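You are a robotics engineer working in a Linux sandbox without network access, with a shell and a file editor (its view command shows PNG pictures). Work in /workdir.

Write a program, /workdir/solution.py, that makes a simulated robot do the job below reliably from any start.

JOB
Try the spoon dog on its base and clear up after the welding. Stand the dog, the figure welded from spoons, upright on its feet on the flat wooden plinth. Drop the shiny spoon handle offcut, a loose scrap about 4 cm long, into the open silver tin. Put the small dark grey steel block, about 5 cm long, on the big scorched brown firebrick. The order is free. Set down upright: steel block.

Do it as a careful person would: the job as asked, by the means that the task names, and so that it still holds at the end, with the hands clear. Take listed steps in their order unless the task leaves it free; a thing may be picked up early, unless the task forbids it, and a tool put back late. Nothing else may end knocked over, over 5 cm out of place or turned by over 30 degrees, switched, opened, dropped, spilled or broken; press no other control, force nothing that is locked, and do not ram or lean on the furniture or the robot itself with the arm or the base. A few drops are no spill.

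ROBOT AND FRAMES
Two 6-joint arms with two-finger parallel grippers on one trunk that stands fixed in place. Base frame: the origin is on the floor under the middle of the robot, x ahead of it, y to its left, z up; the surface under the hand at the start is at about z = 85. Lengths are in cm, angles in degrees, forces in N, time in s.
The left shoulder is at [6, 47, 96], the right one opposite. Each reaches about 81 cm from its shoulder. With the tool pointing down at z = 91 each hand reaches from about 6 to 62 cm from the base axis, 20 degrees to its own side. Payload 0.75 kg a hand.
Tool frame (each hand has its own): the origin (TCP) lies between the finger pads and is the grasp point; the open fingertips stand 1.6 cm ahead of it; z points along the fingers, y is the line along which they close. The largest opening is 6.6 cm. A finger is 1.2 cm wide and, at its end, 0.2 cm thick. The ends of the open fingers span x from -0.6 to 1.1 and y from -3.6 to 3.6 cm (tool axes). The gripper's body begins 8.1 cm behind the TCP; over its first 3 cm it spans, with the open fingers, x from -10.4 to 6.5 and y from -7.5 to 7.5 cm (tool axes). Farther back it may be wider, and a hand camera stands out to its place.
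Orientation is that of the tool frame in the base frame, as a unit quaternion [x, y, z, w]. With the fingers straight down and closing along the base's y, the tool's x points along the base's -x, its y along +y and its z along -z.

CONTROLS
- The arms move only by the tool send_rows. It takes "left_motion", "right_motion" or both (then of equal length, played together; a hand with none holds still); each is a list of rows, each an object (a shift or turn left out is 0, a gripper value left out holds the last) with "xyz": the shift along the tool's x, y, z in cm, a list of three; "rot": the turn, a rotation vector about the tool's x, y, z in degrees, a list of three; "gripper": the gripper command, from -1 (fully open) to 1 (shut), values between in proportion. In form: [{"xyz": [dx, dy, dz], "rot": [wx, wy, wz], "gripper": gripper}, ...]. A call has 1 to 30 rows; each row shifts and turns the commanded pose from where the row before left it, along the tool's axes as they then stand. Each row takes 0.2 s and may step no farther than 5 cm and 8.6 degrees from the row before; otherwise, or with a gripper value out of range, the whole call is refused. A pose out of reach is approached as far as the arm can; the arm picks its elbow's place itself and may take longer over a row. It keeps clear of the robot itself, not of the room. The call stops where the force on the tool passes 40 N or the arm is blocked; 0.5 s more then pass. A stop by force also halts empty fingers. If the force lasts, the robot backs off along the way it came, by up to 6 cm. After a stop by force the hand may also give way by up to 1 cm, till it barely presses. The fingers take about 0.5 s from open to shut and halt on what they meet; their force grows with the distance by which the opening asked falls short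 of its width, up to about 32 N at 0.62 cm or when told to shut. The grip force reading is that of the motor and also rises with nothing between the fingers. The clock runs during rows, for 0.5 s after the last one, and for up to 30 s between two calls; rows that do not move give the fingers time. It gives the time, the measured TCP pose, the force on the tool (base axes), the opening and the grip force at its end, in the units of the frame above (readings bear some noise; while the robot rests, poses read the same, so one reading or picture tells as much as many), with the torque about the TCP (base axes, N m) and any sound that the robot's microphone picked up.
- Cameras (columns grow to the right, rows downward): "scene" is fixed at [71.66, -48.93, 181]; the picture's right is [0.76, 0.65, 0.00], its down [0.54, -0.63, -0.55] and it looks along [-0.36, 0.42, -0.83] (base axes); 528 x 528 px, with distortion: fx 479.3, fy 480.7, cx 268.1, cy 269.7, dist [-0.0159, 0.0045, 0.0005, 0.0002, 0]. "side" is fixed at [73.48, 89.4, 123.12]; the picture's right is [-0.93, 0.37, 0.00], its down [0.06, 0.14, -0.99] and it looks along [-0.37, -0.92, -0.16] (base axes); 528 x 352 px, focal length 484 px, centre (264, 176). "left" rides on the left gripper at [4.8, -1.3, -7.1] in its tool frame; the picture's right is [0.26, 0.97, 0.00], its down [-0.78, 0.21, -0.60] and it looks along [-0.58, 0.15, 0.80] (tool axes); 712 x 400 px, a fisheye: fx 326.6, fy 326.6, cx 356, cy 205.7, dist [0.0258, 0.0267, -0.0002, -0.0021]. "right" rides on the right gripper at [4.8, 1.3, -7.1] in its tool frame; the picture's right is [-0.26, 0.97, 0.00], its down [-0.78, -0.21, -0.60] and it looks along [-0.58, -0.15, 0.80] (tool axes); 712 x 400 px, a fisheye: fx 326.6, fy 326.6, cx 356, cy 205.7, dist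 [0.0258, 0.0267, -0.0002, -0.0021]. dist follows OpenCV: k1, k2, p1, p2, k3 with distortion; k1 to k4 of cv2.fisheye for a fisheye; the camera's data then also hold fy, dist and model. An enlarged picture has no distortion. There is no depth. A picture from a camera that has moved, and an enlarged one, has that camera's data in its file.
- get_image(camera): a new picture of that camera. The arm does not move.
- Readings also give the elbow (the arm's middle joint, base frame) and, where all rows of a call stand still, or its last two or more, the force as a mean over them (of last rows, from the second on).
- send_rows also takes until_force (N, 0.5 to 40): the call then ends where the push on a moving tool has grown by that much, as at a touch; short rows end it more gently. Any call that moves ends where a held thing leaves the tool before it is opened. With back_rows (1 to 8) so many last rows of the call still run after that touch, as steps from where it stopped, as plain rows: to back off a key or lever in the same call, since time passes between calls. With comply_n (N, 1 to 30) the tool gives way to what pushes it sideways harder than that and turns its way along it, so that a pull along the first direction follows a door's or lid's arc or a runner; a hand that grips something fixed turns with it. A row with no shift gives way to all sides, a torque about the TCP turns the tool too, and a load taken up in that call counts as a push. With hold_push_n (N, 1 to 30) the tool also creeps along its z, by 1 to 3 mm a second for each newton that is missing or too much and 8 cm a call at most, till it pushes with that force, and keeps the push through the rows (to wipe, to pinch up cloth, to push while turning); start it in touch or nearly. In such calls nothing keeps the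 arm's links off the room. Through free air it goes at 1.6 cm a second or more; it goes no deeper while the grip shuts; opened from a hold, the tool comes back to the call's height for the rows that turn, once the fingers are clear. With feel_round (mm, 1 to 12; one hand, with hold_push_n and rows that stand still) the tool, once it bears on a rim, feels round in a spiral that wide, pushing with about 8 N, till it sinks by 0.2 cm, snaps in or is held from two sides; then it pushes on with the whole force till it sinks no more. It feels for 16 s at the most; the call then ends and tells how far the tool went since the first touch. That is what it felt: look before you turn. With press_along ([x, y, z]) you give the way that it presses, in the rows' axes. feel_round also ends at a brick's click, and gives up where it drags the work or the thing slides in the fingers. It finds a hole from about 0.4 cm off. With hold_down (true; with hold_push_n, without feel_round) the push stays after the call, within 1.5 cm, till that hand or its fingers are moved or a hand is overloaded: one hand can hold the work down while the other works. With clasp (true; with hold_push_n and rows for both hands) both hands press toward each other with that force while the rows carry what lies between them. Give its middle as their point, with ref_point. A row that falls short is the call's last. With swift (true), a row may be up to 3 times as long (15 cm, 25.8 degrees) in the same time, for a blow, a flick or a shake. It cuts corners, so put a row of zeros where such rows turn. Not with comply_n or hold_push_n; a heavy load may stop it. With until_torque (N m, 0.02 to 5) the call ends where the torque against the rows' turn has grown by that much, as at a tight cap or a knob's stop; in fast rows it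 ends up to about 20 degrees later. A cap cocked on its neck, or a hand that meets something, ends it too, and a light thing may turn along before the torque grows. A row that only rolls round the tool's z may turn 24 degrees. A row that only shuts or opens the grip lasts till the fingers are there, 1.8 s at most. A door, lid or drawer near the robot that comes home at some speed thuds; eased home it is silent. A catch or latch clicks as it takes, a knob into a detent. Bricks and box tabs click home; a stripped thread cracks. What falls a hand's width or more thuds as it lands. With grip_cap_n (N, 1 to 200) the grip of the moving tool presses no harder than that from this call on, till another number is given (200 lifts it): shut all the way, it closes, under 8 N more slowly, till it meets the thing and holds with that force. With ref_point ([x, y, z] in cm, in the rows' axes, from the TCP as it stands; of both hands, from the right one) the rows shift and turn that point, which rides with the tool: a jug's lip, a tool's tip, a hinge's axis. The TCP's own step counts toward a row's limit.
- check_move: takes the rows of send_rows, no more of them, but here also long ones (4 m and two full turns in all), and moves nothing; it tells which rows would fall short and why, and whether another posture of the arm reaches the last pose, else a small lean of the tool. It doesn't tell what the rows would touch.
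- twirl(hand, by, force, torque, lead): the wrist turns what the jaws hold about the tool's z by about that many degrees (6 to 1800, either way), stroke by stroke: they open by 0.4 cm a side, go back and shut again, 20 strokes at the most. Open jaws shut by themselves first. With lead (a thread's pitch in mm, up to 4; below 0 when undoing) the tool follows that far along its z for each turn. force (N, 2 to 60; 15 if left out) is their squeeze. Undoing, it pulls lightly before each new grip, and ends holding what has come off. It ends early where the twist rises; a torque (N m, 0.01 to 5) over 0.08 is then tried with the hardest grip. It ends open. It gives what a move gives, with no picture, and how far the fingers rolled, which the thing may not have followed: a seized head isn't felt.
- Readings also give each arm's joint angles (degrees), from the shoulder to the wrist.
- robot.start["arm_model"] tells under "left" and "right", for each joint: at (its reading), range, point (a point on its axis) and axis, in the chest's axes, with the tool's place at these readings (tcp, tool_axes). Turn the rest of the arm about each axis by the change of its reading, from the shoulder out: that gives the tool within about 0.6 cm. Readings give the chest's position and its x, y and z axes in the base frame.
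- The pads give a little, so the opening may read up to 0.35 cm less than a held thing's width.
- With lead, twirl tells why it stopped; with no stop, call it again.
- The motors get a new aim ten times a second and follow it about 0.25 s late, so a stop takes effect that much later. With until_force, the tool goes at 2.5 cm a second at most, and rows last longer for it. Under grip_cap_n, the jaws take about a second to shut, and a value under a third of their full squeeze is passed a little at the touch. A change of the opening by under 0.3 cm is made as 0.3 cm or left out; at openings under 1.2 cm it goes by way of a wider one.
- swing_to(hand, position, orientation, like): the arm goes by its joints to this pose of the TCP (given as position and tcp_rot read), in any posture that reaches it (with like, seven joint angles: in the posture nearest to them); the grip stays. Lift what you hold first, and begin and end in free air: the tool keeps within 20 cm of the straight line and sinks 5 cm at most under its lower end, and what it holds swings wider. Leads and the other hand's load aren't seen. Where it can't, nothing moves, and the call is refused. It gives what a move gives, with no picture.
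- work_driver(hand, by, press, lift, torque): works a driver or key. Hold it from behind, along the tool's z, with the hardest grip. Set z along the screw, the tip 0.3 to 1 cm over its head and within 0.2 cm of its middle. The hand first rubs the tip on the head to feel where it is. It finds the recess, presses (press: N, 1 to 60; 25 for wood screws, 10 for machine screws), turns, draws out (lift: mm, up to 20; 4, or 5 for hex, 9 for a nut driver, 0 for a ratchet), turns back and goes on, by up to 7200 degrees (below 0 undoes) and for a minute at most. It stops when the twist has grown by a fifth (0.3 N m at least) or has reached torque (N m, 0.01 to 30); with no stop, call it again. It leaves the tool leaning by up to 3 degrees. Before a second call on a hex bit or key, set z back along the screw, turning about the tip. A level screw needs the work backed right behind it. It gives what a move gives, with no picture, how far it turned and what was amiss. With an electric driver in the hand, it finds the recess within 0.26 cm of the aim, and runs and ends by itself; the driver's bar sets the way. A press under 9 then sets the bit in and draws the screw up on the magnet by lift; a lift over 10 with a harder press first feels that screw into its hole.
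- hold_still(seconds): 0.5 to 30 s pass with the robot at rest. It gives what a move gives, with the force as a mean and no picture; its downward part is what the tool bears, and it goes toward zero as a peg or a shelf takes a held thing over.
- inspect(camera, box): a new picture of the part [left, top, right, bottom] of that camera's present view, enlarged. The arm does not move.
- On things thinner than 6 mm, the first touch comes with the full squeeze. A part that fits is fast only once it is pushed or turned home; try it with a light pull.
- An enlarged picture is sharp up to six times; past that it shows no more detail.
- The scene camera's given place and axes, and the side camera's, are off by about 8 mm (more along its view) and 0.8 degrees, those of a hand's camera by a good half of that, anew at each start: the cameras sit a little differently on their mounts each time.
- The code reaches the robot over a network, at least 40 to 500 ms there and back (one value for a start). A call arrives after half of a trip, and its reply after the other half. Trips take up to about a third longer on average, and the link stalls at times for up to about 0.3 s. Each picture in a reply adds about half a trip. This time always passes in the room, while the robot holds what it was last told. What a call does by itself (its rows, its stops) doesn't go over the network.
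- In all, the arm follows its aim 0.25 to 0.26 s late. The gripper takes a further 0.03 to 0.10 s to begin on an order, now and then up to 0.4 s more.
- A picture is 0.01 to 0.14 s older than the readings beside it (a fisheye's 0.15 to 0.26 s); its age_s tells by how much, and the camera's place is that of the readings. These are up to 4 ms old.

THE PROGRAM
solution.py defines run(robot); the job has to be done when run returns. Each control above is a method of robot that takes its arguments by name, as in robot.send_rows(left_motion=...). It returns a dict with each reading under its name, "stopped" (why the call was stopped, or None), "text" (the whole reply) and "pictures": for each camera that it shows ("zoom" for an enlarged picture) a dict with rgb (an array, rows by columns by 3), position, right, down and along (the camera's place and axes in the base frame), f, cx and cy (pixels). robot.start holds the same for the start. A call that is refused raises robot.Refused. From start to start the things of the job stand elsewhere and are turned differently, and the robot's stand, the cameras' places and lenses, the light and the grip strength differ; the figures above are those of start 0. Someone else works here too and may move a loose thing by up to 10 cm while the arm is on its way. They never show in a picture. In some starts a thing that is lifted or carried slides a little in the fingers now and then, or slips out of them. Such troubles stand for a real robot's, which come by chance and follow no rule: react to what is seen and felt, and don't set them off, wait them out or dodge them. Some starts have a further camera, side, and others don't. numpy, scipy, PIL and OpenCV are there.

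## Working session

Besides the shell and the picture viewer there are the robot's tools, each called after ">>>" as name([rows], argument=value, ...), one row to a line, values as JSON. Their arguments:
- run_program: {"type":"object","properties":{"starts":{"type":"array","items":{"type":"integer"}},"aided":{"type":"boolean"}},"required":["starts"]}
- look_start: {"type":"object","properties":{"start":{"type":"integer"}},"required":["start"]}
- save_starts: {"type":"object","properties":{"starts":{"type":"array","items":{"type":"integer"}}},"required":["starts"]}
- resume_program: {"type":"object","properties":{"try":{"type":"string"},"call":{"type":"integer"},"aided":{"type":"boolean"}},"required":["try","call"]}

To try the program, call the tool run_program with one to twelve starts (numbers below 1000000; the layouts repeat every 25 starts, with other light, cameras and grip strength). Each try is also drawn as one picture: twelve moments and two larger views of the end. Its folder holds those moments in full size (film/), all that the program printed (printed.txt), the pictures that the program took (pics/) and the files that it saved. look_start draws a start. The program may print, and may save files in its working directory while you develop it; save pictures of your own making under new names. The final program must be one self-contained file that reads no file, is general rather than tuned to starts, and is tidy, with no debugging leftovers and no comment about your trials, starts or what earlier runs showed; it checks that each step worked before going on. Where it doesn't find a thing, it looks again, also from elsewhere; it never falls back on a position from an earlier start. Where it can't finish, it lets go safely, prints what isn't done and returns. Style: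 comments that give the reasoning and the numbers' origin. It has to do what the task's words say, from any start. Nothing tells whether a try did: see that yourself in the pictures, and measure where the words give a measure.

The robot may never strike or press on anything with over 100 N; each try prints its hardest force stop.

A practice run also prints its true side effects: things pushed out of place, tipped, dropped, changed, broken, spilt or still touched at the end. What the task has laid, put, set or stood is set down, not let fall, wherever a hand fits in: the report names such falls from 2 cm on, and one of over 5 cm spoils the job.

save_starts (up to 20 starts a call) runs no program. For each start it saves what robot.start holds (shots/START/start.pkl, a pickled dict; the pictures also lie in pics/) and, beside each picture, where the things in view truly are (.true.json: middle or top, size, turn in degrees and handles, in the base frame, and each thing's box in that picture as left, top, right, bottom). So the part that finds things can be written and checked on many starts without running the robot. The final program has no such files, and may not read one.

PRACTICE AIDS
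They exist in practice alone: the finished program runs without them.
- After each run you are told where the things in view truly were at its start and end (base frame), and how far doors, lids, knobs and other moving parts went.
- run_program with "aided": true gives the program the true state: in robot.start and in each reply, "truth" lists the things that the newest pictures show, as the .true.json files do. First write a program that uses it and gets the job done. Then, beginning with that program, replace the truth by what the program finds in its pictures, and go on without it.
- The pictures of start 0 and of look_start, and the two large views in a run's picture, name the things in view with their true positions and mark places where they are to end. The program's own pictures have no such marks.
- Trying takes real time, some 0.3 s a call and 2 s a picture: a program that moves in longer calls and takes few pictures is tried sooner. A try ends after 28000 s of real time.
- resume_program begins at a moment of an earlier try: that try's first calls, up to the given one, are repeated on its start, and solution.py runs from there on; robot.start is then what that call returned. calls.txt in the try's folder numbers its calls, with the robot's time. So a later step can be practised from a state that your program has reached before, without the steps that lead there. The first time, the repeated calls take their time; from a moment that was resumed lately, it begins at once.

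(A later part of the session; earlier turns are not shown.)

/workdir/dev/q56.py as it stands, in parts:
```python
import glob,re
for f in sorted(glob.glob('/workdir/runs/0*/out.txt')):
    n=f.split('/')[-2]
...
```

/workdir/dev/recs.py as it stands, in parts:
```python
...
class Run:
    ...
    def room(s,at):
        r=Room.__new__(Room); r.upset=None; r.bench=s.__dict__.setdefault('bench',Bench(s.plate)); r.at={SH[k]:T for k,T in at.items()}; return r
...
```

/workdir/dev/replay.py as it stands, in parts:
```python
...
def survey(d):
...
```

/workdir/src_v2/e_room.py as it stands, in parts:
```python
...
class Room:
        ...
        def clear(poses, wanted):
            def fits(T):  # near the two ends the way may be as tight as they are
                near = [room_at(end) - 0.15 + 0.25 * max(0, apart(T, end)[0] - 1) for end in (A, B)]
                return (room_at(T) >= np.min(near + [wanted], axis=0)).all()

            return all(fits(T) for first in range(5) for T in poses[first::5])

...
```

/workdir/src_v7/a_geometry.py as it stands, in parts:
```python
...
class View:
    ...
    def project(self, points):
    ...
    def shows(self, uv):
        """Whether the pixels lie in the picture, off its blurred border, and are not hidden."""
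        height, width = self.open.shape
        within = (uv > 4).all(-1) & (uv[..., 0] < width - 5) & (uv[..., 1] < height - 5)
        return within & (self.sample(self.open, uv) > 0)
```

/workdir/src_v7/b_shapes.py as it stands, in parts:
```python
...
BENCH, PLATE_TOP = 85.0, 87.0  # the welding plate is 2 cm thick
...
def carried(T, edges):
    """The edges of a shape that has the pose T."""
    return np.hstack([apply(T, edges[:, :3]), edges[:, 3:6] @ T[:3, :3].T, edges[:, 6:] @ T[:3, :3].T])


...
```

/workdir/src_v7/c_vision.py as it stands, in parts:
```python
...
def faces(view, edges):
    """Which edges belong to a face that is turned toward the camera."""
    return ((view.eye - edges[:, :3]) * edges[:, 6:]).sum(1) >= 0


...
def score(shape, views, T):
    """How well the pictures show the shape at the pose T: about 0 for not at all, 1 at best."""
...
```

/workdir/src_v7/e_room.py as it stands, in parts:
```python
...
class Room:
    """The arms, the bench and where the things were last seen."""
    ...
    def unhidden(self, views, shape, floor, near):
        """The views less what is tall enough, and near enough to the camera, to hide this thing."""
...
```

```bash
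cd /workdir && sed -n 325,400p src/g_job.py; cat dev/recs.py; cat dev/base.py; ls dev; ls shots | wc -l; ls runs | tail -30
```

```text
        """Get one thing to its base, in at most six carries or attempts."""
        room = self.room
        for _ in range(6):
            for needed in (BASES[shape], shape):
                if needed not in room.at and not self.done(shape):
                    self.find(needed)
            if self.done(shape):
                return
            try:
                leg = Planner(room, shape, self.failed[shape]).leg()
            except Trouble:  # it may not lie where it is thought to
                self.find(shape)
                leg = Planner(room, shape, self.failed[shape]).leg()
            try:
                self.shift(shape, leg)
            except Trouble as trouble:
                print(trouble)
                self.failed[shape].append(leg)
                if isinstance(trouble, Lost):
                    self.find(trouble.shape)

    def order(self):
        """The things still to do, in the order that plans best: each may be in another's way."""
        plans = {}

        def rehearsal(order):
            room, total, shifts = copy.copy(self.room), 0, set()
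            room.at = dict(room.at)
            for k, shape in enumerate(order):
                key = shape, frozenset(shifts)
                if key not in plans:
                    known = shape in room.at and BASES[shape] in room.at
                    plans[key] = Planner(room, shape).plan() if known else (np.inf, None)
                cost, legs = plans[key]
                total += cost if legs else 100 - k  # what cannot be done yet is best left till last
                if legs:
                    shifts.add(shape)
                    room.at[shape] = legs[-1].target @ inverse(legs[-1].hold.grip)
                    if shape is OFFCUT:
                        del room.at[shape]
            return total

        return min(permutations(shape for shape in BASES if not self.done(shape)), key=rehearsal)

    def check(self):
        """With the hands clear, look once more at what has been set down or dropped."""
        room = self.room
        room.park(room.arms)
        tiles = room.tiles()
        seen = room.review(room.at, tiles)
        if self.binned and TIN in room.at:  # the tin's floor is out of sight, but an offcut that missed it is not
            room.upset = OFFCUT
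            self.binned = not room.seek(OFFCUT, tiles, room.at[TIN], 18, among=room.changes(tiles))
        for shape in (DOG, BLOCK):
            if not seen.get(shape) and self.done(shape):
                self.find(shape)
        room.park(room.arms)


def run(robot):
    job = Job(robot)
    try:
        job.survey()
        for _ in range(2):  # what cannot be done at first may be once the rest is out of the way
            for shape in job.order():
                try:
                    job.deliver(shape)
                except Trouble as trouble:
                    print(trouble)
            job.check()
            if all(job.done(shape) for shape in BASES):
                break
    except Trouble as trouble:
        print(trouble)
    for shape, base in BASES.items():
        print(f"{shape.name} to the {base.name}: {'done' if job.done(shape) else 'NOT done'}")
from base import *
SH={s.name:s for s in (DOG,BLOCK,OFFCUT,PLINTH,BRICK,TIN)}
OFFS={DOG:180,BLOCK:90,OFFCUT:180,PLINTH:0,BRICK:90,TIN:0}
class Run:
    def __init__(s,d):
        s.d=d if d.startswith('/') else '/workdir/runs/'+d
        s.rec=pickle.load(open(s.d+'/rec.pkl','rb'))
        calls=[int(l.split()[0]) for l in open(s.d+'/calls.txt') if l.split()[-1] in('get_image','inspect')]
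        files=sorted(f[:-4] for f in glob.glob(s.d+'/pics/*.png') if not os.path.basename(f).startswith('000'))
        files.sort(key=lambda f:int(os.path.basename(f).split('_')[0]))
        s.file=dict(zip(calls,files)); s.cache={}
        p=[r for r in s.rec if r[0]=='plate'][-1]; s.plate,s.W=p[1],p[2]
    def views(s,packed):
        out=[]
        for n,kind,frame,bits,shape in packed:
            if n not in s.cache:
                if len(s.cache)>12: s.cache.clear()
                s.cache[n]=load(s.file[n])
            v=s.cache[n].at(frame); v.open=np.unpackbits(bits)[:shape[0]*shape[1]].reshape(shape); v.n=n; v.kind=kind; out.append(v)
        return out
    def room(s,at):
        r=Room.__new__(Room); r.upset=None; r.bench=s.__dict__.setdefault('bench',Bench(s.plate)); r.at={SH[k]:T for k,T in at.items()}; return r
    def true(s,shape,t):
        c=apply(s.W,t['centre']); h={DOG:9.2,BLOCK:1.2,OFFCUT:.5,PLINTH:1.25,BRICK:1.45,TIN:5.75}[shape]
        return pose(c-h*Z,turn(Z,t['yaw']+OFFS[shape]+heading(s.W)))
import sys,json,pickle,glob,time,os
sys.path.insert(0,'/workdir/dev')
for f in sorted(glob.glob('/workdir/src/*.py')): exec(compile(open(f).read(),f,'exec'))
from sheet import sheet
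from truths import truth,start
np.set_printoptions(precision=2,suppress=True,linewidth=170)
def pic(path):
    d=json.load(open(path+'.json')); d['rgb']=cv2.imread(path+'.png')[...,::-1].copy(); return d
def load(path): return View(pic(path))
def draw(v,E,col=(0,255,0),im=None,k=1):
    if im is None: im=cv2.resize(v.rgb[...,::-1],None,fx=k,fy=k,interpolation=cv2.INTER_CUBIC)
    for u,w in (v.project(E[:,:3])+0.5)*k-0.5:
        if abs(u)<5000 and abs(w)<5000: cv2.circle(im,(int(round(u*8)),int(round(w*8))),6,col,-1,cv2.LINE_AA,3)
    return im
def rd(r,h): return pose(r[h+'_position'],Rotation.from_quat(r[h+'_tcp_rot']).as_matrix())
base.py
cal7.pkl
ed.py
exp1.py
exp10.py
exp11.py
exp12.py
exp13.py
exp14.py
exp15.py
exp16.py
exp17.py
exp2.py
exp3.py
exp4.py
exp5.py
exp6.py
exp7.py
exp8.py
exp9.py
f1.py
f2.py
geo.py
k1.py
k2.py
lag.py
lag2.py
log.py
p1.py
p10.py
p11.py
p2.py
p3.py
p4.py
p5.py
p6.py
p7.py
p9.py
q1.py
q10.py
q11.py
q12.pkl
q12.py
q12o.pkl
q12o.py
q13.py
q13o.py
q14.pkl
q14.py
q15.py
q16.py
q17.py
q18.py
q19.py
q2.py
q20.py
q21.py
q22.py
q23.py
q24.py
q25.py
q26.py
q27.py
q28.py
q29.py
q3.py
q30.py
q31.py
q4.py
q40.py
q41.py
q42.py
q43.py
q44.py
q45.py
q46.py
q47.py
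q5.py
q50.py
q51.py
q52.py
q53.py
q54.py
q55.py
q56.py
q57.py
q58.py
q59.py
q6.py
q60.py
q61.py
q62.py
q63.py
q64.py
q65.py
q66.py
q67.py
q68.py
q69.py
q7.py
q70.py
q71.py
q72.py
q8.py
q9.py
r1.py
r2.py
r3.py
r4.py
recs.py
reg.py
rel.py
relA.py
replay.py
s1.py
s2.py
s3.py
s4.py
sheet.py
sum.sh
t1.py
t2.py
t3.py
t4.py
t5.py
t6.py
t7.py
t8.py
t9.py
truths.py
v8.py
vis.py
82
052_start1034
052_start1035
056_start11
056_start17
056_start21
056_start25
057_start1036
057_start1037
057_start1038
057_start1039
057_start1040
057_start1041
057_start1042
057_start1043
057_start1044
057_start1045
057_start1046
057_start1047
058_start1048
058_start1049
058_start1050
058_start1051
058_start1052
058_start1053
058_start1054
058_start1055
058_start1056
058_start1057
058_start1058
058_start1059
```

```bash
cd /workdir && ls runs | awk -F_ '{print $1}' | sort | uniq -c | tr '\n' ';' ; echo; ls runs/058_start1058; cat dev/truths.py; cat dev/log.py; sed -n 1,80p src/b_shapes.py
```

```text
      2 003;      1 004;      6 005;      2 006;     12 007;      4 008;      1 009;      1 010;      1 011;      1 012;      1 013;      1 014;      1 015;      1 016;      2 017;      1 018;      3 019;      6 020;      1 021;      1 022;      2 023;      4 024;      8 025;     12 026;      6 027;      4 028;      5 029;      8 030;      8 031;     12 032;      2 033;      1 034;      1 035;      1 036;      1 037;      8 038;      6 039;      1 040;      1 041;      1 042;      6 043;      6 044;     12 045;      1 046;      1 047;      2 048;      2 049;      3 050;      3 051;     12 052;      4 056;     12 057;     12 058;
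calls.txt
film
film.png
pics
printed.txt
solution.py
import json,pickle,glob,os
import numpy as np
def truth(s):
    out={}
    for c in ['scene','right','left','side']:
        f=f'/workdir/shots/{s}/pics/000_{c}.true.json'
        if os.path.exists(f):
            for t in json.load(open(f))['things']:
                out.setdefault(t['name'],t)
    return out
def start(s): return pickle.load(open(f'/workdir/shots/{s}/start.pkl','rb'))
if __name__=='__main__':
    for name in ['spoon dog','wooden plinth','spoon handle offcut','quench tin','steel block','scorched firebrick','welding plate','earth clamp lever']:
        print(name)
        for s in range(27):
            t=truth(s).get(name)
            if t: print('  ',s,t['centre'],t.get('size'),t.get('yaw'),t.get('tilt'),t.get('foot_top_z'))
            else: print('  ',s,None)
    for s in range(40):
        d=start(s); print(s,d['left_position'],d['right_position'],d['pictures']['scene']['position'],list(d['pictures']), d['chest position'])


# ---- dev logging
import pickle, time, traceback, sys
np.set_printoptions(precision=2,suppress=True,linewidth=200)
_run=run
NAMES={DOG:('spoon dog',180),BLOCK:('steel block',90),OFFCUT:('spoon handle offcut',180),PLINTH:('wooden plinth',0),BRICK:('scorched firebrick',90),TIN:('quench tin',0)}
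class Spy:
    def __init__(s,robot): s.r=robot; s.start=robot.start; s.Refused=robot.Refused; s.n=0; s.truth={t['name']:t for t in robot.start.get('truth',[])}; s.t=0
    def __getattr__(s,name):
        def call(**k):
            r=getattr(s.r,name)(**k); s.n+=1; s.t=r.get('t',s.t)
            for t in r.get('truth') or []: s.truth[t['name']]=t
            for p in (r.get('pictures') or {}).values(): p['n']=s.n
            if r.get('stopped') or 'out of reach' in r['text']: L('   STOP',[l[:150] for l in r['text'].split('\n') if 'reach' in l], r.get('stopped'))
            snd=[l for l in r['text'].split('\n') if 'sound' in l.lower() or 'heard' in l.lower() or 'thud' in l.lower()]
            if snd: L('   SOUND',snd,[k for k in r if 'sound' in k])
            return r
        return call
def L(*a): print(f'[{SPY.n}]',*a,file=OUT,flush=True)
def wrap(cls,name,after):
    f=getattr(cls,name)
    def g(*a,**k):
        r=f(*a,**k); after(r,*a,**k); return r
    setattr(cls,name,g)
def run(robot):
    global SPY,OUT
    SPY=Spy(robot); OUT=open('out.txt','w'); rec=[]; W=[np.eye(4)]
    def tr(shape):
        t=SPY.truth.get(NAMES[shape][0])
        return '' if not t else f"| true {apply(W[0],t['centre'])} yaw {(t['yaw']+NAMES[shape][1]+heading(W[0])+180)%360-180:.0f} tilt {t['tilt']}"
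    def vi(r,v,p): v.n=p.get('n',0); v.kind='zoom' if not p.get('model') else 'hand'
    wrap(View,'__init__',vi)
    def pack(views): return [(v.n,v.kind,v.frame,np.packbits(v.open),v.open.shape) for v in views]
    def plate(r,room,views):
        L('plate',[round(m[0],2) for m in room.debug[:2]])
        if r and 'welding plate' in SPY.truth:
            W[0]=room.bench.plate@inverse(pose(np.array(SPY.truth['welding plate']['centre'])+Z))
        rec.append(('plate',room.bench and room.bench.plate,W[0]))
    wrap(Room,'find_plate',plate)
    def seek(r,room,shape,views,near=None,*a,**k):
        m=room.debug; m=[(x[0],room.at[shape]) for x in m if np.allclose(facing(shape,x[1],room.at[shape]),room.at[shape]) or np.allclose(x[1],room.at[shape])]+m if r else m; T=m[0][1] if m else np.eye(4)
        other=max([s for s,U in m if np.linalg.norm((U-T)[:3,3])>1.5],default=0)
        moved=near is None or np.linalg.norm((T-near)[:3,3])>0.6
        if moved or not r or shape in FOCUS: L('  seek',shape.name,bool(r),round(m[0][0],2) if m else None,'2nd',round(other,2),T[:3,3],round(heading(T)),f'lean {lean(T):.0f}' if lean(T)>3 else '',tr(shape))
        rec.append(('seek',shape.name,pack(views),near,k.get('floors'),{s.name:T for s,T in room.at.items()},SPY.truth.get(NAMES[shape][0]),bool(r),m[:1]))
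    FOCUS=[]
    wrap(Room,'seek',seek)
    def look(r,arm,bench):
        g,f=arm.debug; e=twist_between(g,f[0]) if f else None
        (not f or np.abs(e[:3]).max()>.25) and L(' look',arm.side,tuple(map(int,getattr(bench,'debug',(0,0)))),*((e[:3],np.degrees(e[3:]).round(1)) if f else ('NO FIX',)))
    wrap(Arm,'look',look)
    wrap(Arm,'place',lambda r,arm,v,loc:isinstance(loc,partial) and L(' by dog',twist_between(arm.debug[0],arm.debug[1][0])[:3] if arm.debug[1] else 'NO DOG FIX'))
    wrap(Arm,'move',lambda r,arm,T,*a,**k:L(' move',r,'left',(inverse(arm.tool)@T)[:3,3],round(apart(arm.tool,T)[1],1)))
    wrap(Arm,'press',lambda r,arm,T,f:L(' press left',twist_between(arm.tool,T)[:3],'behind',(arm.read-arm.bearing)[:3,3],'gap',arm.gap,arm.reply[arm.side+'_force']))
    wrap(Arm,'relax',lambda r,arm:L(' relax',arm.tool[:3,3],arm.reply[arm.side+'_force']))
    wrap(Arm,'open_to',lambda r,arm,g:L(' open',arm.tool[:3,3]))
    wrap(Arm,'shut',lambda r,arm:L(' shut gap',arm.gap,arm.squeeze))
    wrap(Room,'travel',lambda r,room,arm,B,*a,**k:L('travel',arm.side,r,B[:3,3].round(),room.debug,'left',round(apart(arm.tool,B)[0],1),'gap',arm.gap))
    def inf(r,job,arm,shape,views):
        sc,before=job.debug; T=job.room.at[shape]; d=twist_between(np.eye(4),inverse(before)@T)
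        L('  in fingers',round(sc,2),*((T[:3,3],'pitch',round(pitch(T),1),'roll',round(np.degrees(np.arcsin(T[2,1])),1),'chg',d[:3],np.degrees(d[3:]).round(1)) if r else ('NONE',)),tr(shape))
        rec.append(('fingers',shape.name,pack(views),arm.tool,before,T,SPY.truth.get(NAMES[shape][0])))
    wrap(Job,'in_fingers',inf)
    def leg(r,pl):
        R=r.hold.grip[:3,:3]; FOCUS[:]=[pl.shape]
        L('PLAN',pl.shape.name,r.arm.side,f'dir{np.degrees(np.arctan2(R[1,2],R[0,2])):.0f} cam{"head" if R[0,0]>0 else "tail"} dip{-np.degrees(np.arcsin(R[2,2])):.0f}' if abs(R[2,1])>.8 else f'az{np.degrees(np.arctan2(-R[0,1],R[1,1])):.0f} roll{np.degrees(np.arcsin(R[2,1])):.0f} tilt{np.degrees(np.arctan2(-R[2,0],-R[2,2])):.0f}',f'cost {pl.debug:.1f}','last' if r.last else 'RELAY',r.target[:3,3])
    wrap(Planner,'leg',leg)
    wrap(Job,'order',lambda r,job:L('ORDER',[s.name for s in r]))
    wrap(Trouble,'__init__',lambda r,t,*a:L('TROUBLE',t))
    try: _run(SPY)
    except Exception: L(traceback.format_exc()); raise
    finally: pickle.dump(rec,open('rec.pkl','wb')); L('end t',SPY.t); OUT.close()


# -------------------------------------------------------------------- shapes
# Shapes and sizes were measured in enlarged pictures; where a thing stands is always
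# looked up anew. A shape's frame has its origin under its middle, x along its length.
# An edge is a row of nine numbers: a point, its direction, and a face's normal (the
# edge shows where that face does; zero for an edge that shows from everywhere).

BENCH, PLATE_TOP = 85.0, 87.0  # the welding plate is 2 cm thick


def outline(corners, step, closed=False, facing=(0, 0, 0)):
    """Edges about step apart along a chain of points."""
    P = np.asarray(corners, float)
    P = np.vstack([P, P[:1]]) if closed else P
    run = np.r_[0, np.cumsum(np.linalg.norm(np.diff(P, axis=0), axis=1))]
    count = max(1, int(round(run[-1] / step)))
    at = (np.arange(count) + 0.5) * run[-1] / count
    i = np.searchsorted(run, at) - 1
    along = unit(P[i + 1] - P[i])
    return np.hstack([P[i] + along * (at - run[i])[:, None], along, np.tile(facing, (count, 1))])


def oval(heel, tip, across, egg=0.0):
    """The rim of a spoon's bowl, which narrows toward the tip; with egg = 0 an ellipse."""
    heel, tip, a = np.array(heel), np.array(tip), np.linspace(0, 2 * np.pi, 72, endpoint=False)
    width = np.sin(a) * (1 - egg * np.cos(a))
    return (heel + tip) / 2 + np.outer(np.cos(a), tip - heel) / 2 + np.outer(width, across)


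def ring(x, y, z, radius):
    return oval((x - radius, y, z), (x + radius, y, z), (0, radius, 0))


def strip(nodes, step):
    """Both edges of a flat handle given by nodes (x, y, z, half width along y)."""
    nodes = np.array(nodes, float)
    return np.vstack([outline(nodes[:, :3] + side * nodes[:, 3:] * Y, step) for side in (-1, 1)])


def mirrored(edges):
    return np.vstack([edges, edges * np.tile([1, -1, 1], edges.shape[1] // 3)])


def rectangle(length, width):
    return np.array([(-1, -1), (1, -1), (1, 1), (-1, 1)]) * [length / 2, width / 2]


def prism(corners, height, step):
    """The edges of a slab with these corners (anticlockwise)."""
    foot = np.c_[corners, np.zeros(len(corners))]
    edges = []
    for a, b in zip(foot, np.roll(foot, -1, 0)):
        out = unit(np.cross(b - a, Z))
        edges += [outline([a + height * Z, b + height * Z], step), outline([a, b], step, facing=out)]
        edges += [outline([c, c + height * Z], 2 * step, facing=out) for c in (a, b)]
    return np.vstack(edges)


def depth_in(corners, points):
    """How far inside the corners' convex hull the points lie, seen from above."""
    hull = cv2.convexHull(np.asarray(corners)[:, :2].astype(np.float32))[:, 0]
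    inward = unit(np.roll(hull, -1, 0) - hull)[:, ::-1] * [-1, 1]
    return (np.asarray(points)[..., :2] @ inward.T - (hull * inward).sum(1)).min(-1)


def filled(corners, z, step):
    """Points all over a convex polygon."""
    P = np.asarray(corners, float)[:, :2]
    grid = np.stack(np.meshgrid(*[np.arange(a + step / 2, b, step) for a, b in zip(P.min(0), P.max(0))]), -1)
    inner = grid.reshape(-1, 2)[depth_in(P, grid.reshape(-1, 2)) > 0]
    return np.c_[inner, np.full(len(inner), z)]


def border(corners, z, margin, step):
    """Points round a polygon, margin outside it (inside it for a negative margin)."""
    edges = outline(np.c_[corners, np.full(len(corners), z)], step, closed=True)
    return edges[:, :3] + margin * np.cross(edges[:, 3:6], Z)
```

```bash
cd /workdir && sed -n 80,235p src/b_shapes.py; cat build.sh
```

```text
def carried(T, edges):
    """The edges of a shape that has the pose T."""
    return np.hstack([apply(T, edges[:, :3]), edges[:, 3:6] @ T[:3, :3].T, edges[:, 6:] @ T[:3, :3].T])


# A way to lie: the thing's pose in the level frame of its look. Hooked, it hangs in a bolt hole.
Rest = namedtuple("Rest", "frame look hooked", defaults=[False])
# A quality in which a thing differs from what is round it, by how much, from which height
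# up, and what that counts in a score beside the edges' 1.
Cue = namedtuple("Cue", "quality contrast lowest weight", defaults=[0, 0.7])


class Shape:
    """What a thing looks like and what room it takes.

    parts: convex sets of points that together make up the thing.
    cell: the grid of the search. headings: the range in which to seek.
    enough: the score from which a match is believed, between those of true and false matches.
    """

    def __init__(self, name, edges, parts, cell, headings, enough, cue=None):
        self.name, self.edges, self.parts = name, edges, parts
        self.cell, self.headings, self.enough, self.cue = cell, headings, enough, cue
        self.rests = [Rest(np.eye(4), self)]
        corners = np.vstack(parts)
        self.soles = corners[corners[:, 2] < 0.25]
        self.radius, self.height = np.hypot(*corners[:, :2].T).max(), corners[:, 2].max()
        self.footprint = cv2.convexHull(corners[:, :2].astype(np.float32))[:, 0].astype(float)
        self.body = np.vstack([edges[:, :3]] + [filled(p, p[:, 2].max(), 1.0) for p in parts])
        self.middle, self.small = self.body.mean(0), self.radius < 4
        outermost = corners[ConvexHull(corners, qhull_options="QJ").vertices]  # thinned out, for speed
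        self.outermost = outermost[np.unique(np.round(outermost / (self.radius / 6)), axis=0, return_index=True)[1]]
        # Any long edge in the room matches one side of a small thing, but it runs on past the ends.
        length, width = self.footprint.max(0)
        self.beyond = [outline([(end * (length + 0.5), y, z), (end * (length + 2.5), y, z)], 0.3)
                       for end in (-1, 1) for y in np.linspace(-width, width, 5) for z in (0, self.height)
                       if self.small]

    def may_lie(self, down, look=None, sunk=0.0):
        """Add the rest in which this direction of the thing points down, sunk so deep into a hole."""
        down = unit(np.array(down, float))
        axes = turn(unit(np.cross(down, -Z)), np.degrees(np.arccos(-down[2])))
        corners = np.vstack(self.parts) @ axes.T
        level = corners[:, 2].min() + sunk

        def shown(points):  # one sees some 4 mm down into a hole
            return points[(points[:, :3] @ axes.T)[:, 2] > level - 0.4]

        corners = shown(np.vstack(self.parts)) @ axes.T
        frame = pose(-np.r_[(corners.min(0) + corners.max(0))[:2] / 2, level], axes)
        parts = [apply(frame, shown(part)).clip((-np.inf, -np.inf, 0)) for part in self.parts]
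        look = look or Shape(self.name, carried(frame, shown(self.edges)), parts, self.cell, self.headings,
                             self.enough, None if sunk else self.cue)  # a hole's rim would spoil the cue
        self.rests.append(Rest(frame, look, sunk > 0))

    def rest(self, T, flat=False):
        """The rest that is nearest to the pose T; with flat, of those that need no hole."""
        return max(self.rests, key=lambda rest: rest.frame[2, :3] @ T[2, :3] - 2 * (flat and rest.hooked))

    def resting(self, T, floor):
        """The pose under T in which the thing would lie on a floor at this height."""
        frame = self.rest(T, flat=True).frame
        level = T @ inverse(frame)
        return pose(np.r_[level[:2, 3], floor], turn(Z, heading(level))) @ frame


def slab(name, corners, height, cell, headings, enough, cue):
    solid = np.vstack([np.c_[corners, np.full(len(corners), z)] for z in (0, height)])
    shape = Shape(name, prism(corners, height, 2.5 * cell), [solid], cell, headings, enough, cue)
    shape.body = np.vstack([shape.body, border(corners, height, 0, 0.3)])  # so close that no finger's edge fits between
    return shape


def dome(rim, bulge):
    """A spoon's bowl, as a part."""
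    return np.vstack([rim[::4], (rim[::4] + rim.mean(0)) / 2 + bulge])


def lengths(nodes):
    """The straight lengths of a handle, as parts."""
    ends = [np.array([(x, y - w, z), (x, y + w, z)]) for x, y, z, w in nodes]
    return [np.vstack(pair) for pair in zip(ends, ends[1:])]


# The dog stands on the rims of two spoon bowls; head and ears are three more.
FOOT = oval((-8.6, 3.0, 0), (-1.79, 3.22, 0), (0.27, 2.04, 0), 0.16)
HEAD = oval((4.89, 0, 11.74), (12.13, 0, 11.14), (0, 2.13, 0), 0.17)
EAR = oval((5.83, 1.28, 12.35), (5.21, 2.53, 16.75), (0.07, 1.36, -0.38), 0.23)
LEG = [(-8.76, 2.65, 0.44, 0.28), (-10.12, 2.41, 2.31, 0.15), (-7.37, 1.61, 7.96, 0.67),
       (-8.76, 1.17, 10.72, 0.81), (-9.39, 1.01, 12.04, 0.42)]
BACK = [(-8.75, 0, 10.59, 0.38), (-7.67, 0, 10.58, 0.67), (-3.07, 0, 10.11, 0.42),
        (2.46, 0, 9.43, 0.24), (3.74, 0, 10.23, 0.29), (4.76, 0, 11.77, 0.28)]
TAIL = [(-9.62, 0, 10.71, 0.13), (-10.96, 0, 12.46, 0.2), (-11.69, 0, 14.43, 0.49),
        (-11.93, 0, 16.63, 0.84), (-12.04, 0, 18.24, 0.54)]
DOG = Shape("spoon dog",
            np.vstack([mirrored(np.vstack([outline(FOOT, 0.6, True), outline(EAR, 0.6, True), strip(LEG, 0.6)])),
                       outline(HEAD, 0.6, True), strip(BACK, 0.6), strip(TAIL, 0.6)]),
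            [part * [1, side, 1] for part in [dome(FOOT, 0.9 * Z), dome(EAR, -0.6 * X)] + lengths(LEG)
             for side in (-1, 1)] + [dome(HEAD, 0.9 * Z)] + lengths(BACK) + lengths(TAIL),
            cell=0.25, headings=(0, 360), enough=0.33)

# The offcut is an arch on its two ends. It glints all over, with plain metal round it.
ARCH = [(-2.18, 0, 0.03, 0.24), (-1.3, 0, 0.66, 0.53), (-0.3, 0, 0.99, 0.57), (1, 0, 0.68, 0.5), (2.1, 0, 0.2, 0.34)]
OFFCUT = Shape("offcut",
               np.vstack([strip(ARCH, 0.22)] + [outline([(x, -w, z), (x, w, z)], 0.22) for x, _, z, w in ARCH[::4]]),
               [np.vstack(lengths(ARCH))], cell=0.12, headings=(0, 360), enough=0.5, cue=Cue("busy", 0.4))

# Darkness leads to the block but does not prove it: its top shines, and behind the plate all is dark.
BLOCK = slab("steel block", rectangle(5, 2), 2.4, 0.15, (0, 180), 0.44, Cue("dark", 0.5, weight=0))
PLINTH = slab("plinth", rectangle(26, 13), 2.5, 0.35, (0, 180), 0.72, Cue("warm", 0.8))
BRICK = slab("firebrick", [(-12.24, -1.97), (7.56, -9.42), (12.86, 4.5), (-0.27, 9.54)], 2.87,
             0.35, (0, 360), 0.4, Cue("warm", 0.25, 2.8))
# Its broken side has jags that stand 3.5 mm proud of that outline.
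BRICK.body = np.vstack([BRICK.body, outline([(-0.51, 9.79, 2.87), (-12.48, -1.72, 2.87)], 0.3)[:, :3]])

# How things lie after a fall: the faces of their hulls that are stable under their weight.
for way_down in ((0.62, 0, -0.78), (-0.1, 0.98, 0.17), (-0.1, -0.98, 0.17)):  # on its nose or a side
    DOG.may_lie(way_down)
for way_down in ((0.23, 0, 0.97), (0, 0.98, -0.2)):  # upside down or on edge
    OFFCUT.may_lie(way_down)
for way_down in ((0.47, 0, -0.88), (-0.47, 0, -0.88)):  # or hooked by its crown, with one end down a hole
    OFFCUT.may_lie(way_down, sunk=1.8)
BLOCK.may_lie(Y, slab(BLOCK.name, rectangle(5, 2.4), 2, BLOCK.cell, BLOCK.headings, BLOCK.enough, BLOCK.cue))

TIN_RADIUS, TIN_HEIGHT = 5.0, 11.5
TIN = Shape("tin", outline(ring(0, 0, TIN_HEIGHT, TIN_RADIUS - 0.1), 0.6, True),
            [np.vstack([ring(0, 0, z, TIN_RADIUS)[::3] for z in (0, TIN_HEIGHT)])],
            cell=0.25, headings=(0, 1), enough=0.55)

# The plate's frame lies in its top. It has eight bolt holes and lies about square to the robot.
PLATE_CORNERS = rectangle(30.9, 57.4)
HOLES = [(x, y) for x in (-13.95, 13.8) for y in (-23.33, -8.0, 6.5, 20.6)]
PLATE = Shape("welding plate",
              np.vstack([outline(ring(x, y, 0, 0.8), 0.45, True) for x, y in HOLES]
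                        + [prism(PLATE_CORNERS, 2, 1.3) - [0, 0, 2, 0, 0, 0, 0, 0, 0]]),
              [np.c_[PLATE_CORNERS, np.zeros(4)]], cell=0.25, headings=(-20, 20), enough=0.35)


def finger_edges(gap):
    """The fingers as a hand camera sees them: tip, inner edge, outer edge and cut-out (tool frame)."""
    one = np.vstack([outline([(0.88, 0, 1.62), (-0.08, 0, 1.62)], 0.14),
                     outline([(-0.08, 0, 1.62), (-1.76, 0.46, -3)], 0.2),
                     outline([(0.88, 0.2, 1.62), (1.6, 1.75, -2)], 0.17),
                     outline([(0.2, 0.2, -0.29), (-0.77, 0.47, -3)], 0.2)])
    one[:, 1] += gap / 2
    return mirrored(one)


def finger_parts(gap):
    """Each finger as two convex parts, a wedge and the knuckle on its camera side."""
    wedge = [(x, y, 1.62) for x in (-0.08, 0.88) for y in (0, 0.2)]
    wedge += [(x, y, -7) for x in (-3.2, 2.6) for y in (0.85, 3.9)]
    knuckle = np.vstack([oval((1.0, y, -5.4), (3.45, y, -5.4), (0, 0, 1.25))[::6] for y in (0.65, 2.8)])
    knuckle = np.vstack([knuckle, [(1.9, 0.55, -3.6), (1.9, 2.6, -3.6)]])
    return [(part + gap / 2 * Y) * [1, side, 1] for part in (np.array(wedge), knuckle) for side in (-1, 1)]
#!/bin/bash
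cd /workdir
if [ $# -eq 0 ]; then cat src/*.py | grep -v 'self\.debug = \|self\.reply = ' | sed 's/self\.debug, legs = self\.plan()/_, legs = self.plan()/' > solution.py
else cat src/*.py $@ > solution.py; fi
python3 -c "import ast;ast.parse(open('/workdir/solution.py').read())"
```

```bash
cd /workdir
cat > dev/q73.py <<'E'
import replay
from replay import *
part=int(sys.argv[1])
runs=sorted(os.path.basename(d) for d in glob.glob('/workdir/runs/0*') if os.path.basename(d)[:3] in ('031','032','038','039','043','044','045','052','056','057','058'))[::-1]
out={}
_seek=Room.seek
cur={}
def seek(self,shape,views,*a,**k):
    at=dict(self.at); r=_seek(self,shape,views,*a,**k)
    if shape.small:
        now=self.at; self.at=at; clear=self.unhidden(views,shape,PLATE_TOP,None); self.at=now
        rows=[]
        for v,T in self.debug[:12]:
            E=carried(T,shape.edges); per=[]
            for w in clear:
                sh=(w.shows(w.project(E[:,:3]))&faces(w,E)).sum()
                share=sh/faces(w,E).sum() if sh>=5 else 0
                per.append((share,score(shape,[w],T)*max(share,.7)/max(share,1e-9) if share else 0))
            rows.append((v,T,np.array(per)))
        cur[shape.name]=rows
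    return r
Room.seek=seek
for d in runs[part::2]:
    cur.clear(); t=time.time()
    try: room,_=survey(d)
    except Exception as e: print(d,'ERR',repr(e)); continue
    out[d]=dict(cur,plate=room.bench.plate,at={s.name:T for s,T in room.at.items()})
    print(d,round(time.time()-t),[round(r[0],2) for r in cur['offcut'][:3]],flush=True)
    pickle.dump(out,open(f'/workdir/dev/q73_{part}.pkl','wb'))
E
cd dev && (OMP_NUM_THREADS=1 OPENBLAS_NUM_THREADS=1 nohup python3 -u q73.py 0 > q73_0.txt 2>&1 &) ; (OMP_NUM_THREADS=1 OPENBLAS_NUM_THREADS=1 nohup python3 -u q73.py 1 > q73_1.txt 2>&1 &) ; sleep 500; cat q73_0.txt q73_1.txt
```

```text
058_start1059 15 [np.float64(0.57), np.float64(0.54), np.float64(0.48)]
058_start1057 13 [np.float64(0.55), np.float64(0.51), np.float64(0.42)]
058_start1055 13 [np.float64(0.59), np.float64(0.48), np.float64(0.28)]
058_start1053 14 [np.float64(0.56), np.float64(0.47), np.float64(0.4)]
058_start1051 15 [np.float64(0.59), np.float64(0.57), np.float64(0.43)]
058_start1049 14 [np.float64(0.53), np.float64(0.52), np.float64(0.51)]
057_start1047 14 [np.float64(0.63), np.float64(0.62), np.float64(0.59)]
057_start1045 15 [np.float64(0.55), np.float64(0.54), np.float64(0.53)]
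057_start1043 13 [np.float64(0.56), np.float64(0.56), np.float64(0.4)]
057_start1041 14 [np.float64(0.57), np.float64(0.51), np.float64(0.47)]
057_start1039 16 [np.float64(0.6), np.float64(0.56), np.float64(0.54)]
057_start1037 14 [np.float64(0.55), np.float64(0.43), np.float64(0.36)]
056_start25 16 [np.float64(0.58), np.float64(0.57), np.float64(0.55)]
056_start17 15 [np.float64(0.63), np.float64(0.51), np.float64(0.32)]
052_start1035 14 [np.float64(0.62), np.float64(0.57), np.float64(0.26)]
052_start1033 15 [np.float64(0.54), np.float64(0.51), np.float64(0.37)]
052_start1031 17 [np.float64(0.6), np.float64(0.57), np.float64(0.34)]
052_start1029 15 [np.float64(0.6), np.float64(0.56), np.float64(0.31)]
052_start1027 17 [np.float64(0.6), np.float64(0.58), np.float64(0.45)]
052_start1025 17 [np.float64(0.57), np.float64(0.48), np.float64(0.45)]
045_start1023 15 [np.float64(0.53), np.float64(0.52), np.float64(0.35)]
045_start1021 16 [np.float64(0.61), np.float64(0.51), np.float64(0.49)]
045_start1019 16 [np.float64(0.58), np.float64(0.54), np.float64(0.52)]
045_start1017 16 [np.float64(0.56), np.float64(0.53), np.float64(0.37)]
045_start1015 18 [np.float64(0.62), np.float64(0.59), np.float64(0.34)]
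045_start1013 15 [np.float64(0.59), np.float64(0.42), np.float64(0.33)]
044_start244 16 [np.float64(0.53), np.float64(0.5), np.float64(0.38)]
044_start239 16 [np.float64(0.6), np.float64(0.52), np.float64(0.42)]
044_start235 15 [np.float64(0.68), np.float64(0.67), np.float64(0.66)]
043_start244 16 [np.float64(0.55), np.float64(0.52), np.float64(0.38)]
043_start236 17 [np.float64(0.63), np.float64(0.58), np.float64(0.51)]
043_start230 15 [np.float64(0.55), np.float64(0.28), np.float64(0.26)]
058_start1058 14 [np.float64(0.55), np.float64(0.54), np.float64(0.45)]
058_start1056 15 [np.float64(0.6), np.float64(0.55), np.float64(0.55)]
058_start1054 13 [np.float64(0.59), np.float64(0.53), np.float64(0.41)]
058_start1052 16 [np.float64(0.66), np.float64(0.56), np.float64(0.32)]
058_start1050 15 [np.float64(0.56), np.float64(0.55), np.float64(0.53)]
058_start1048 15 [np.float64(0.59), np.float64(0.58), np.float64(0.53)]
057_start1046 14 [np.float64(0.59), np.float64(0.45), np.float64(0.4)]
057_start1044 13 [np.float64(0.66), np.float64(0.5), np.float64(0.47)]
057_start1042 13 [np.float64(0.64), np.float64(0.48), np.float64(0.32)]
057_start1040 16 [np.float64(0.58), np.float64(0.52), np.float64(0.41)]
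057_start1038 14 [np.float64(0.59), np.float64(0.46), np.float64(0.41)]
057_start1036 14 [np.float64(0.67), np.float64(0.6), np.float64(0.51)]
056_start21 15 [np.float64(0.63), np.float64(0.52), np.float64(0.44)]
056_start11 15 [np.float64(0.57), np.float64(0.55), np.float64(0.38)]
052_start1034 15 [np.float64(0.56), np.float64(0.54), np.float64(0.39)]
052_start1032 16 [np.float64(0.65), np.float64(0.63), np.float64(0.61)]
052_start1030 15 [np.float64(0.58), np.float64(0.48), np.float64(0.38)]
052_start1028 16 [np.float64(0.58), np.float64(0.45), np.float64(0.34)]
052_start1026 15 [np.float64(0.59), np.float64(0.52), np.float64(0.43)]
052_start1024 19 [np.float64(0.52), np.float64(0.51), np.float64(0.35)]
045_start1022 15 [np.float64(0.58), np.float64(0.57), np.float64(0.43)]
045_start1020 17 [np.float64(0.6), np.float64(0.59), np.float64(0.42)]
045_start1018 16 [np.float64(0.62), np.float64(0.61), np.float64(0.58)]
045_start1016 14 [np.float64(0.6), np.float64(0.44), np.float64(0.4)]
045_start1014 15 [np.float64(0.61), np.float64(0.54), np.float64(0.41)]
045_start1012 15 [np.float64(0.59), np.float64(0.49), np.float64(0.47)]
044_start240 15 [np.float64(0.64), np.float64(0.59), np.float64(0.58)]
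044_start238 16 [np.float64(0.63), np.float64(0.54), np.float64(0.5)]
044_start232 16 [np.float64(0.68), np.float64(0.63), np.float64(0.59)]
043_start239 16 [np.float64(0.62), np.float64(0.52), np.float64(0.43)]
043_start231 15 [np.float64(0.61), np.float64(0.49), np.float64(0.33)]
043_start226 17 [np.float64(0.59), np.float64(0.57), np.float64(0.32)]
```

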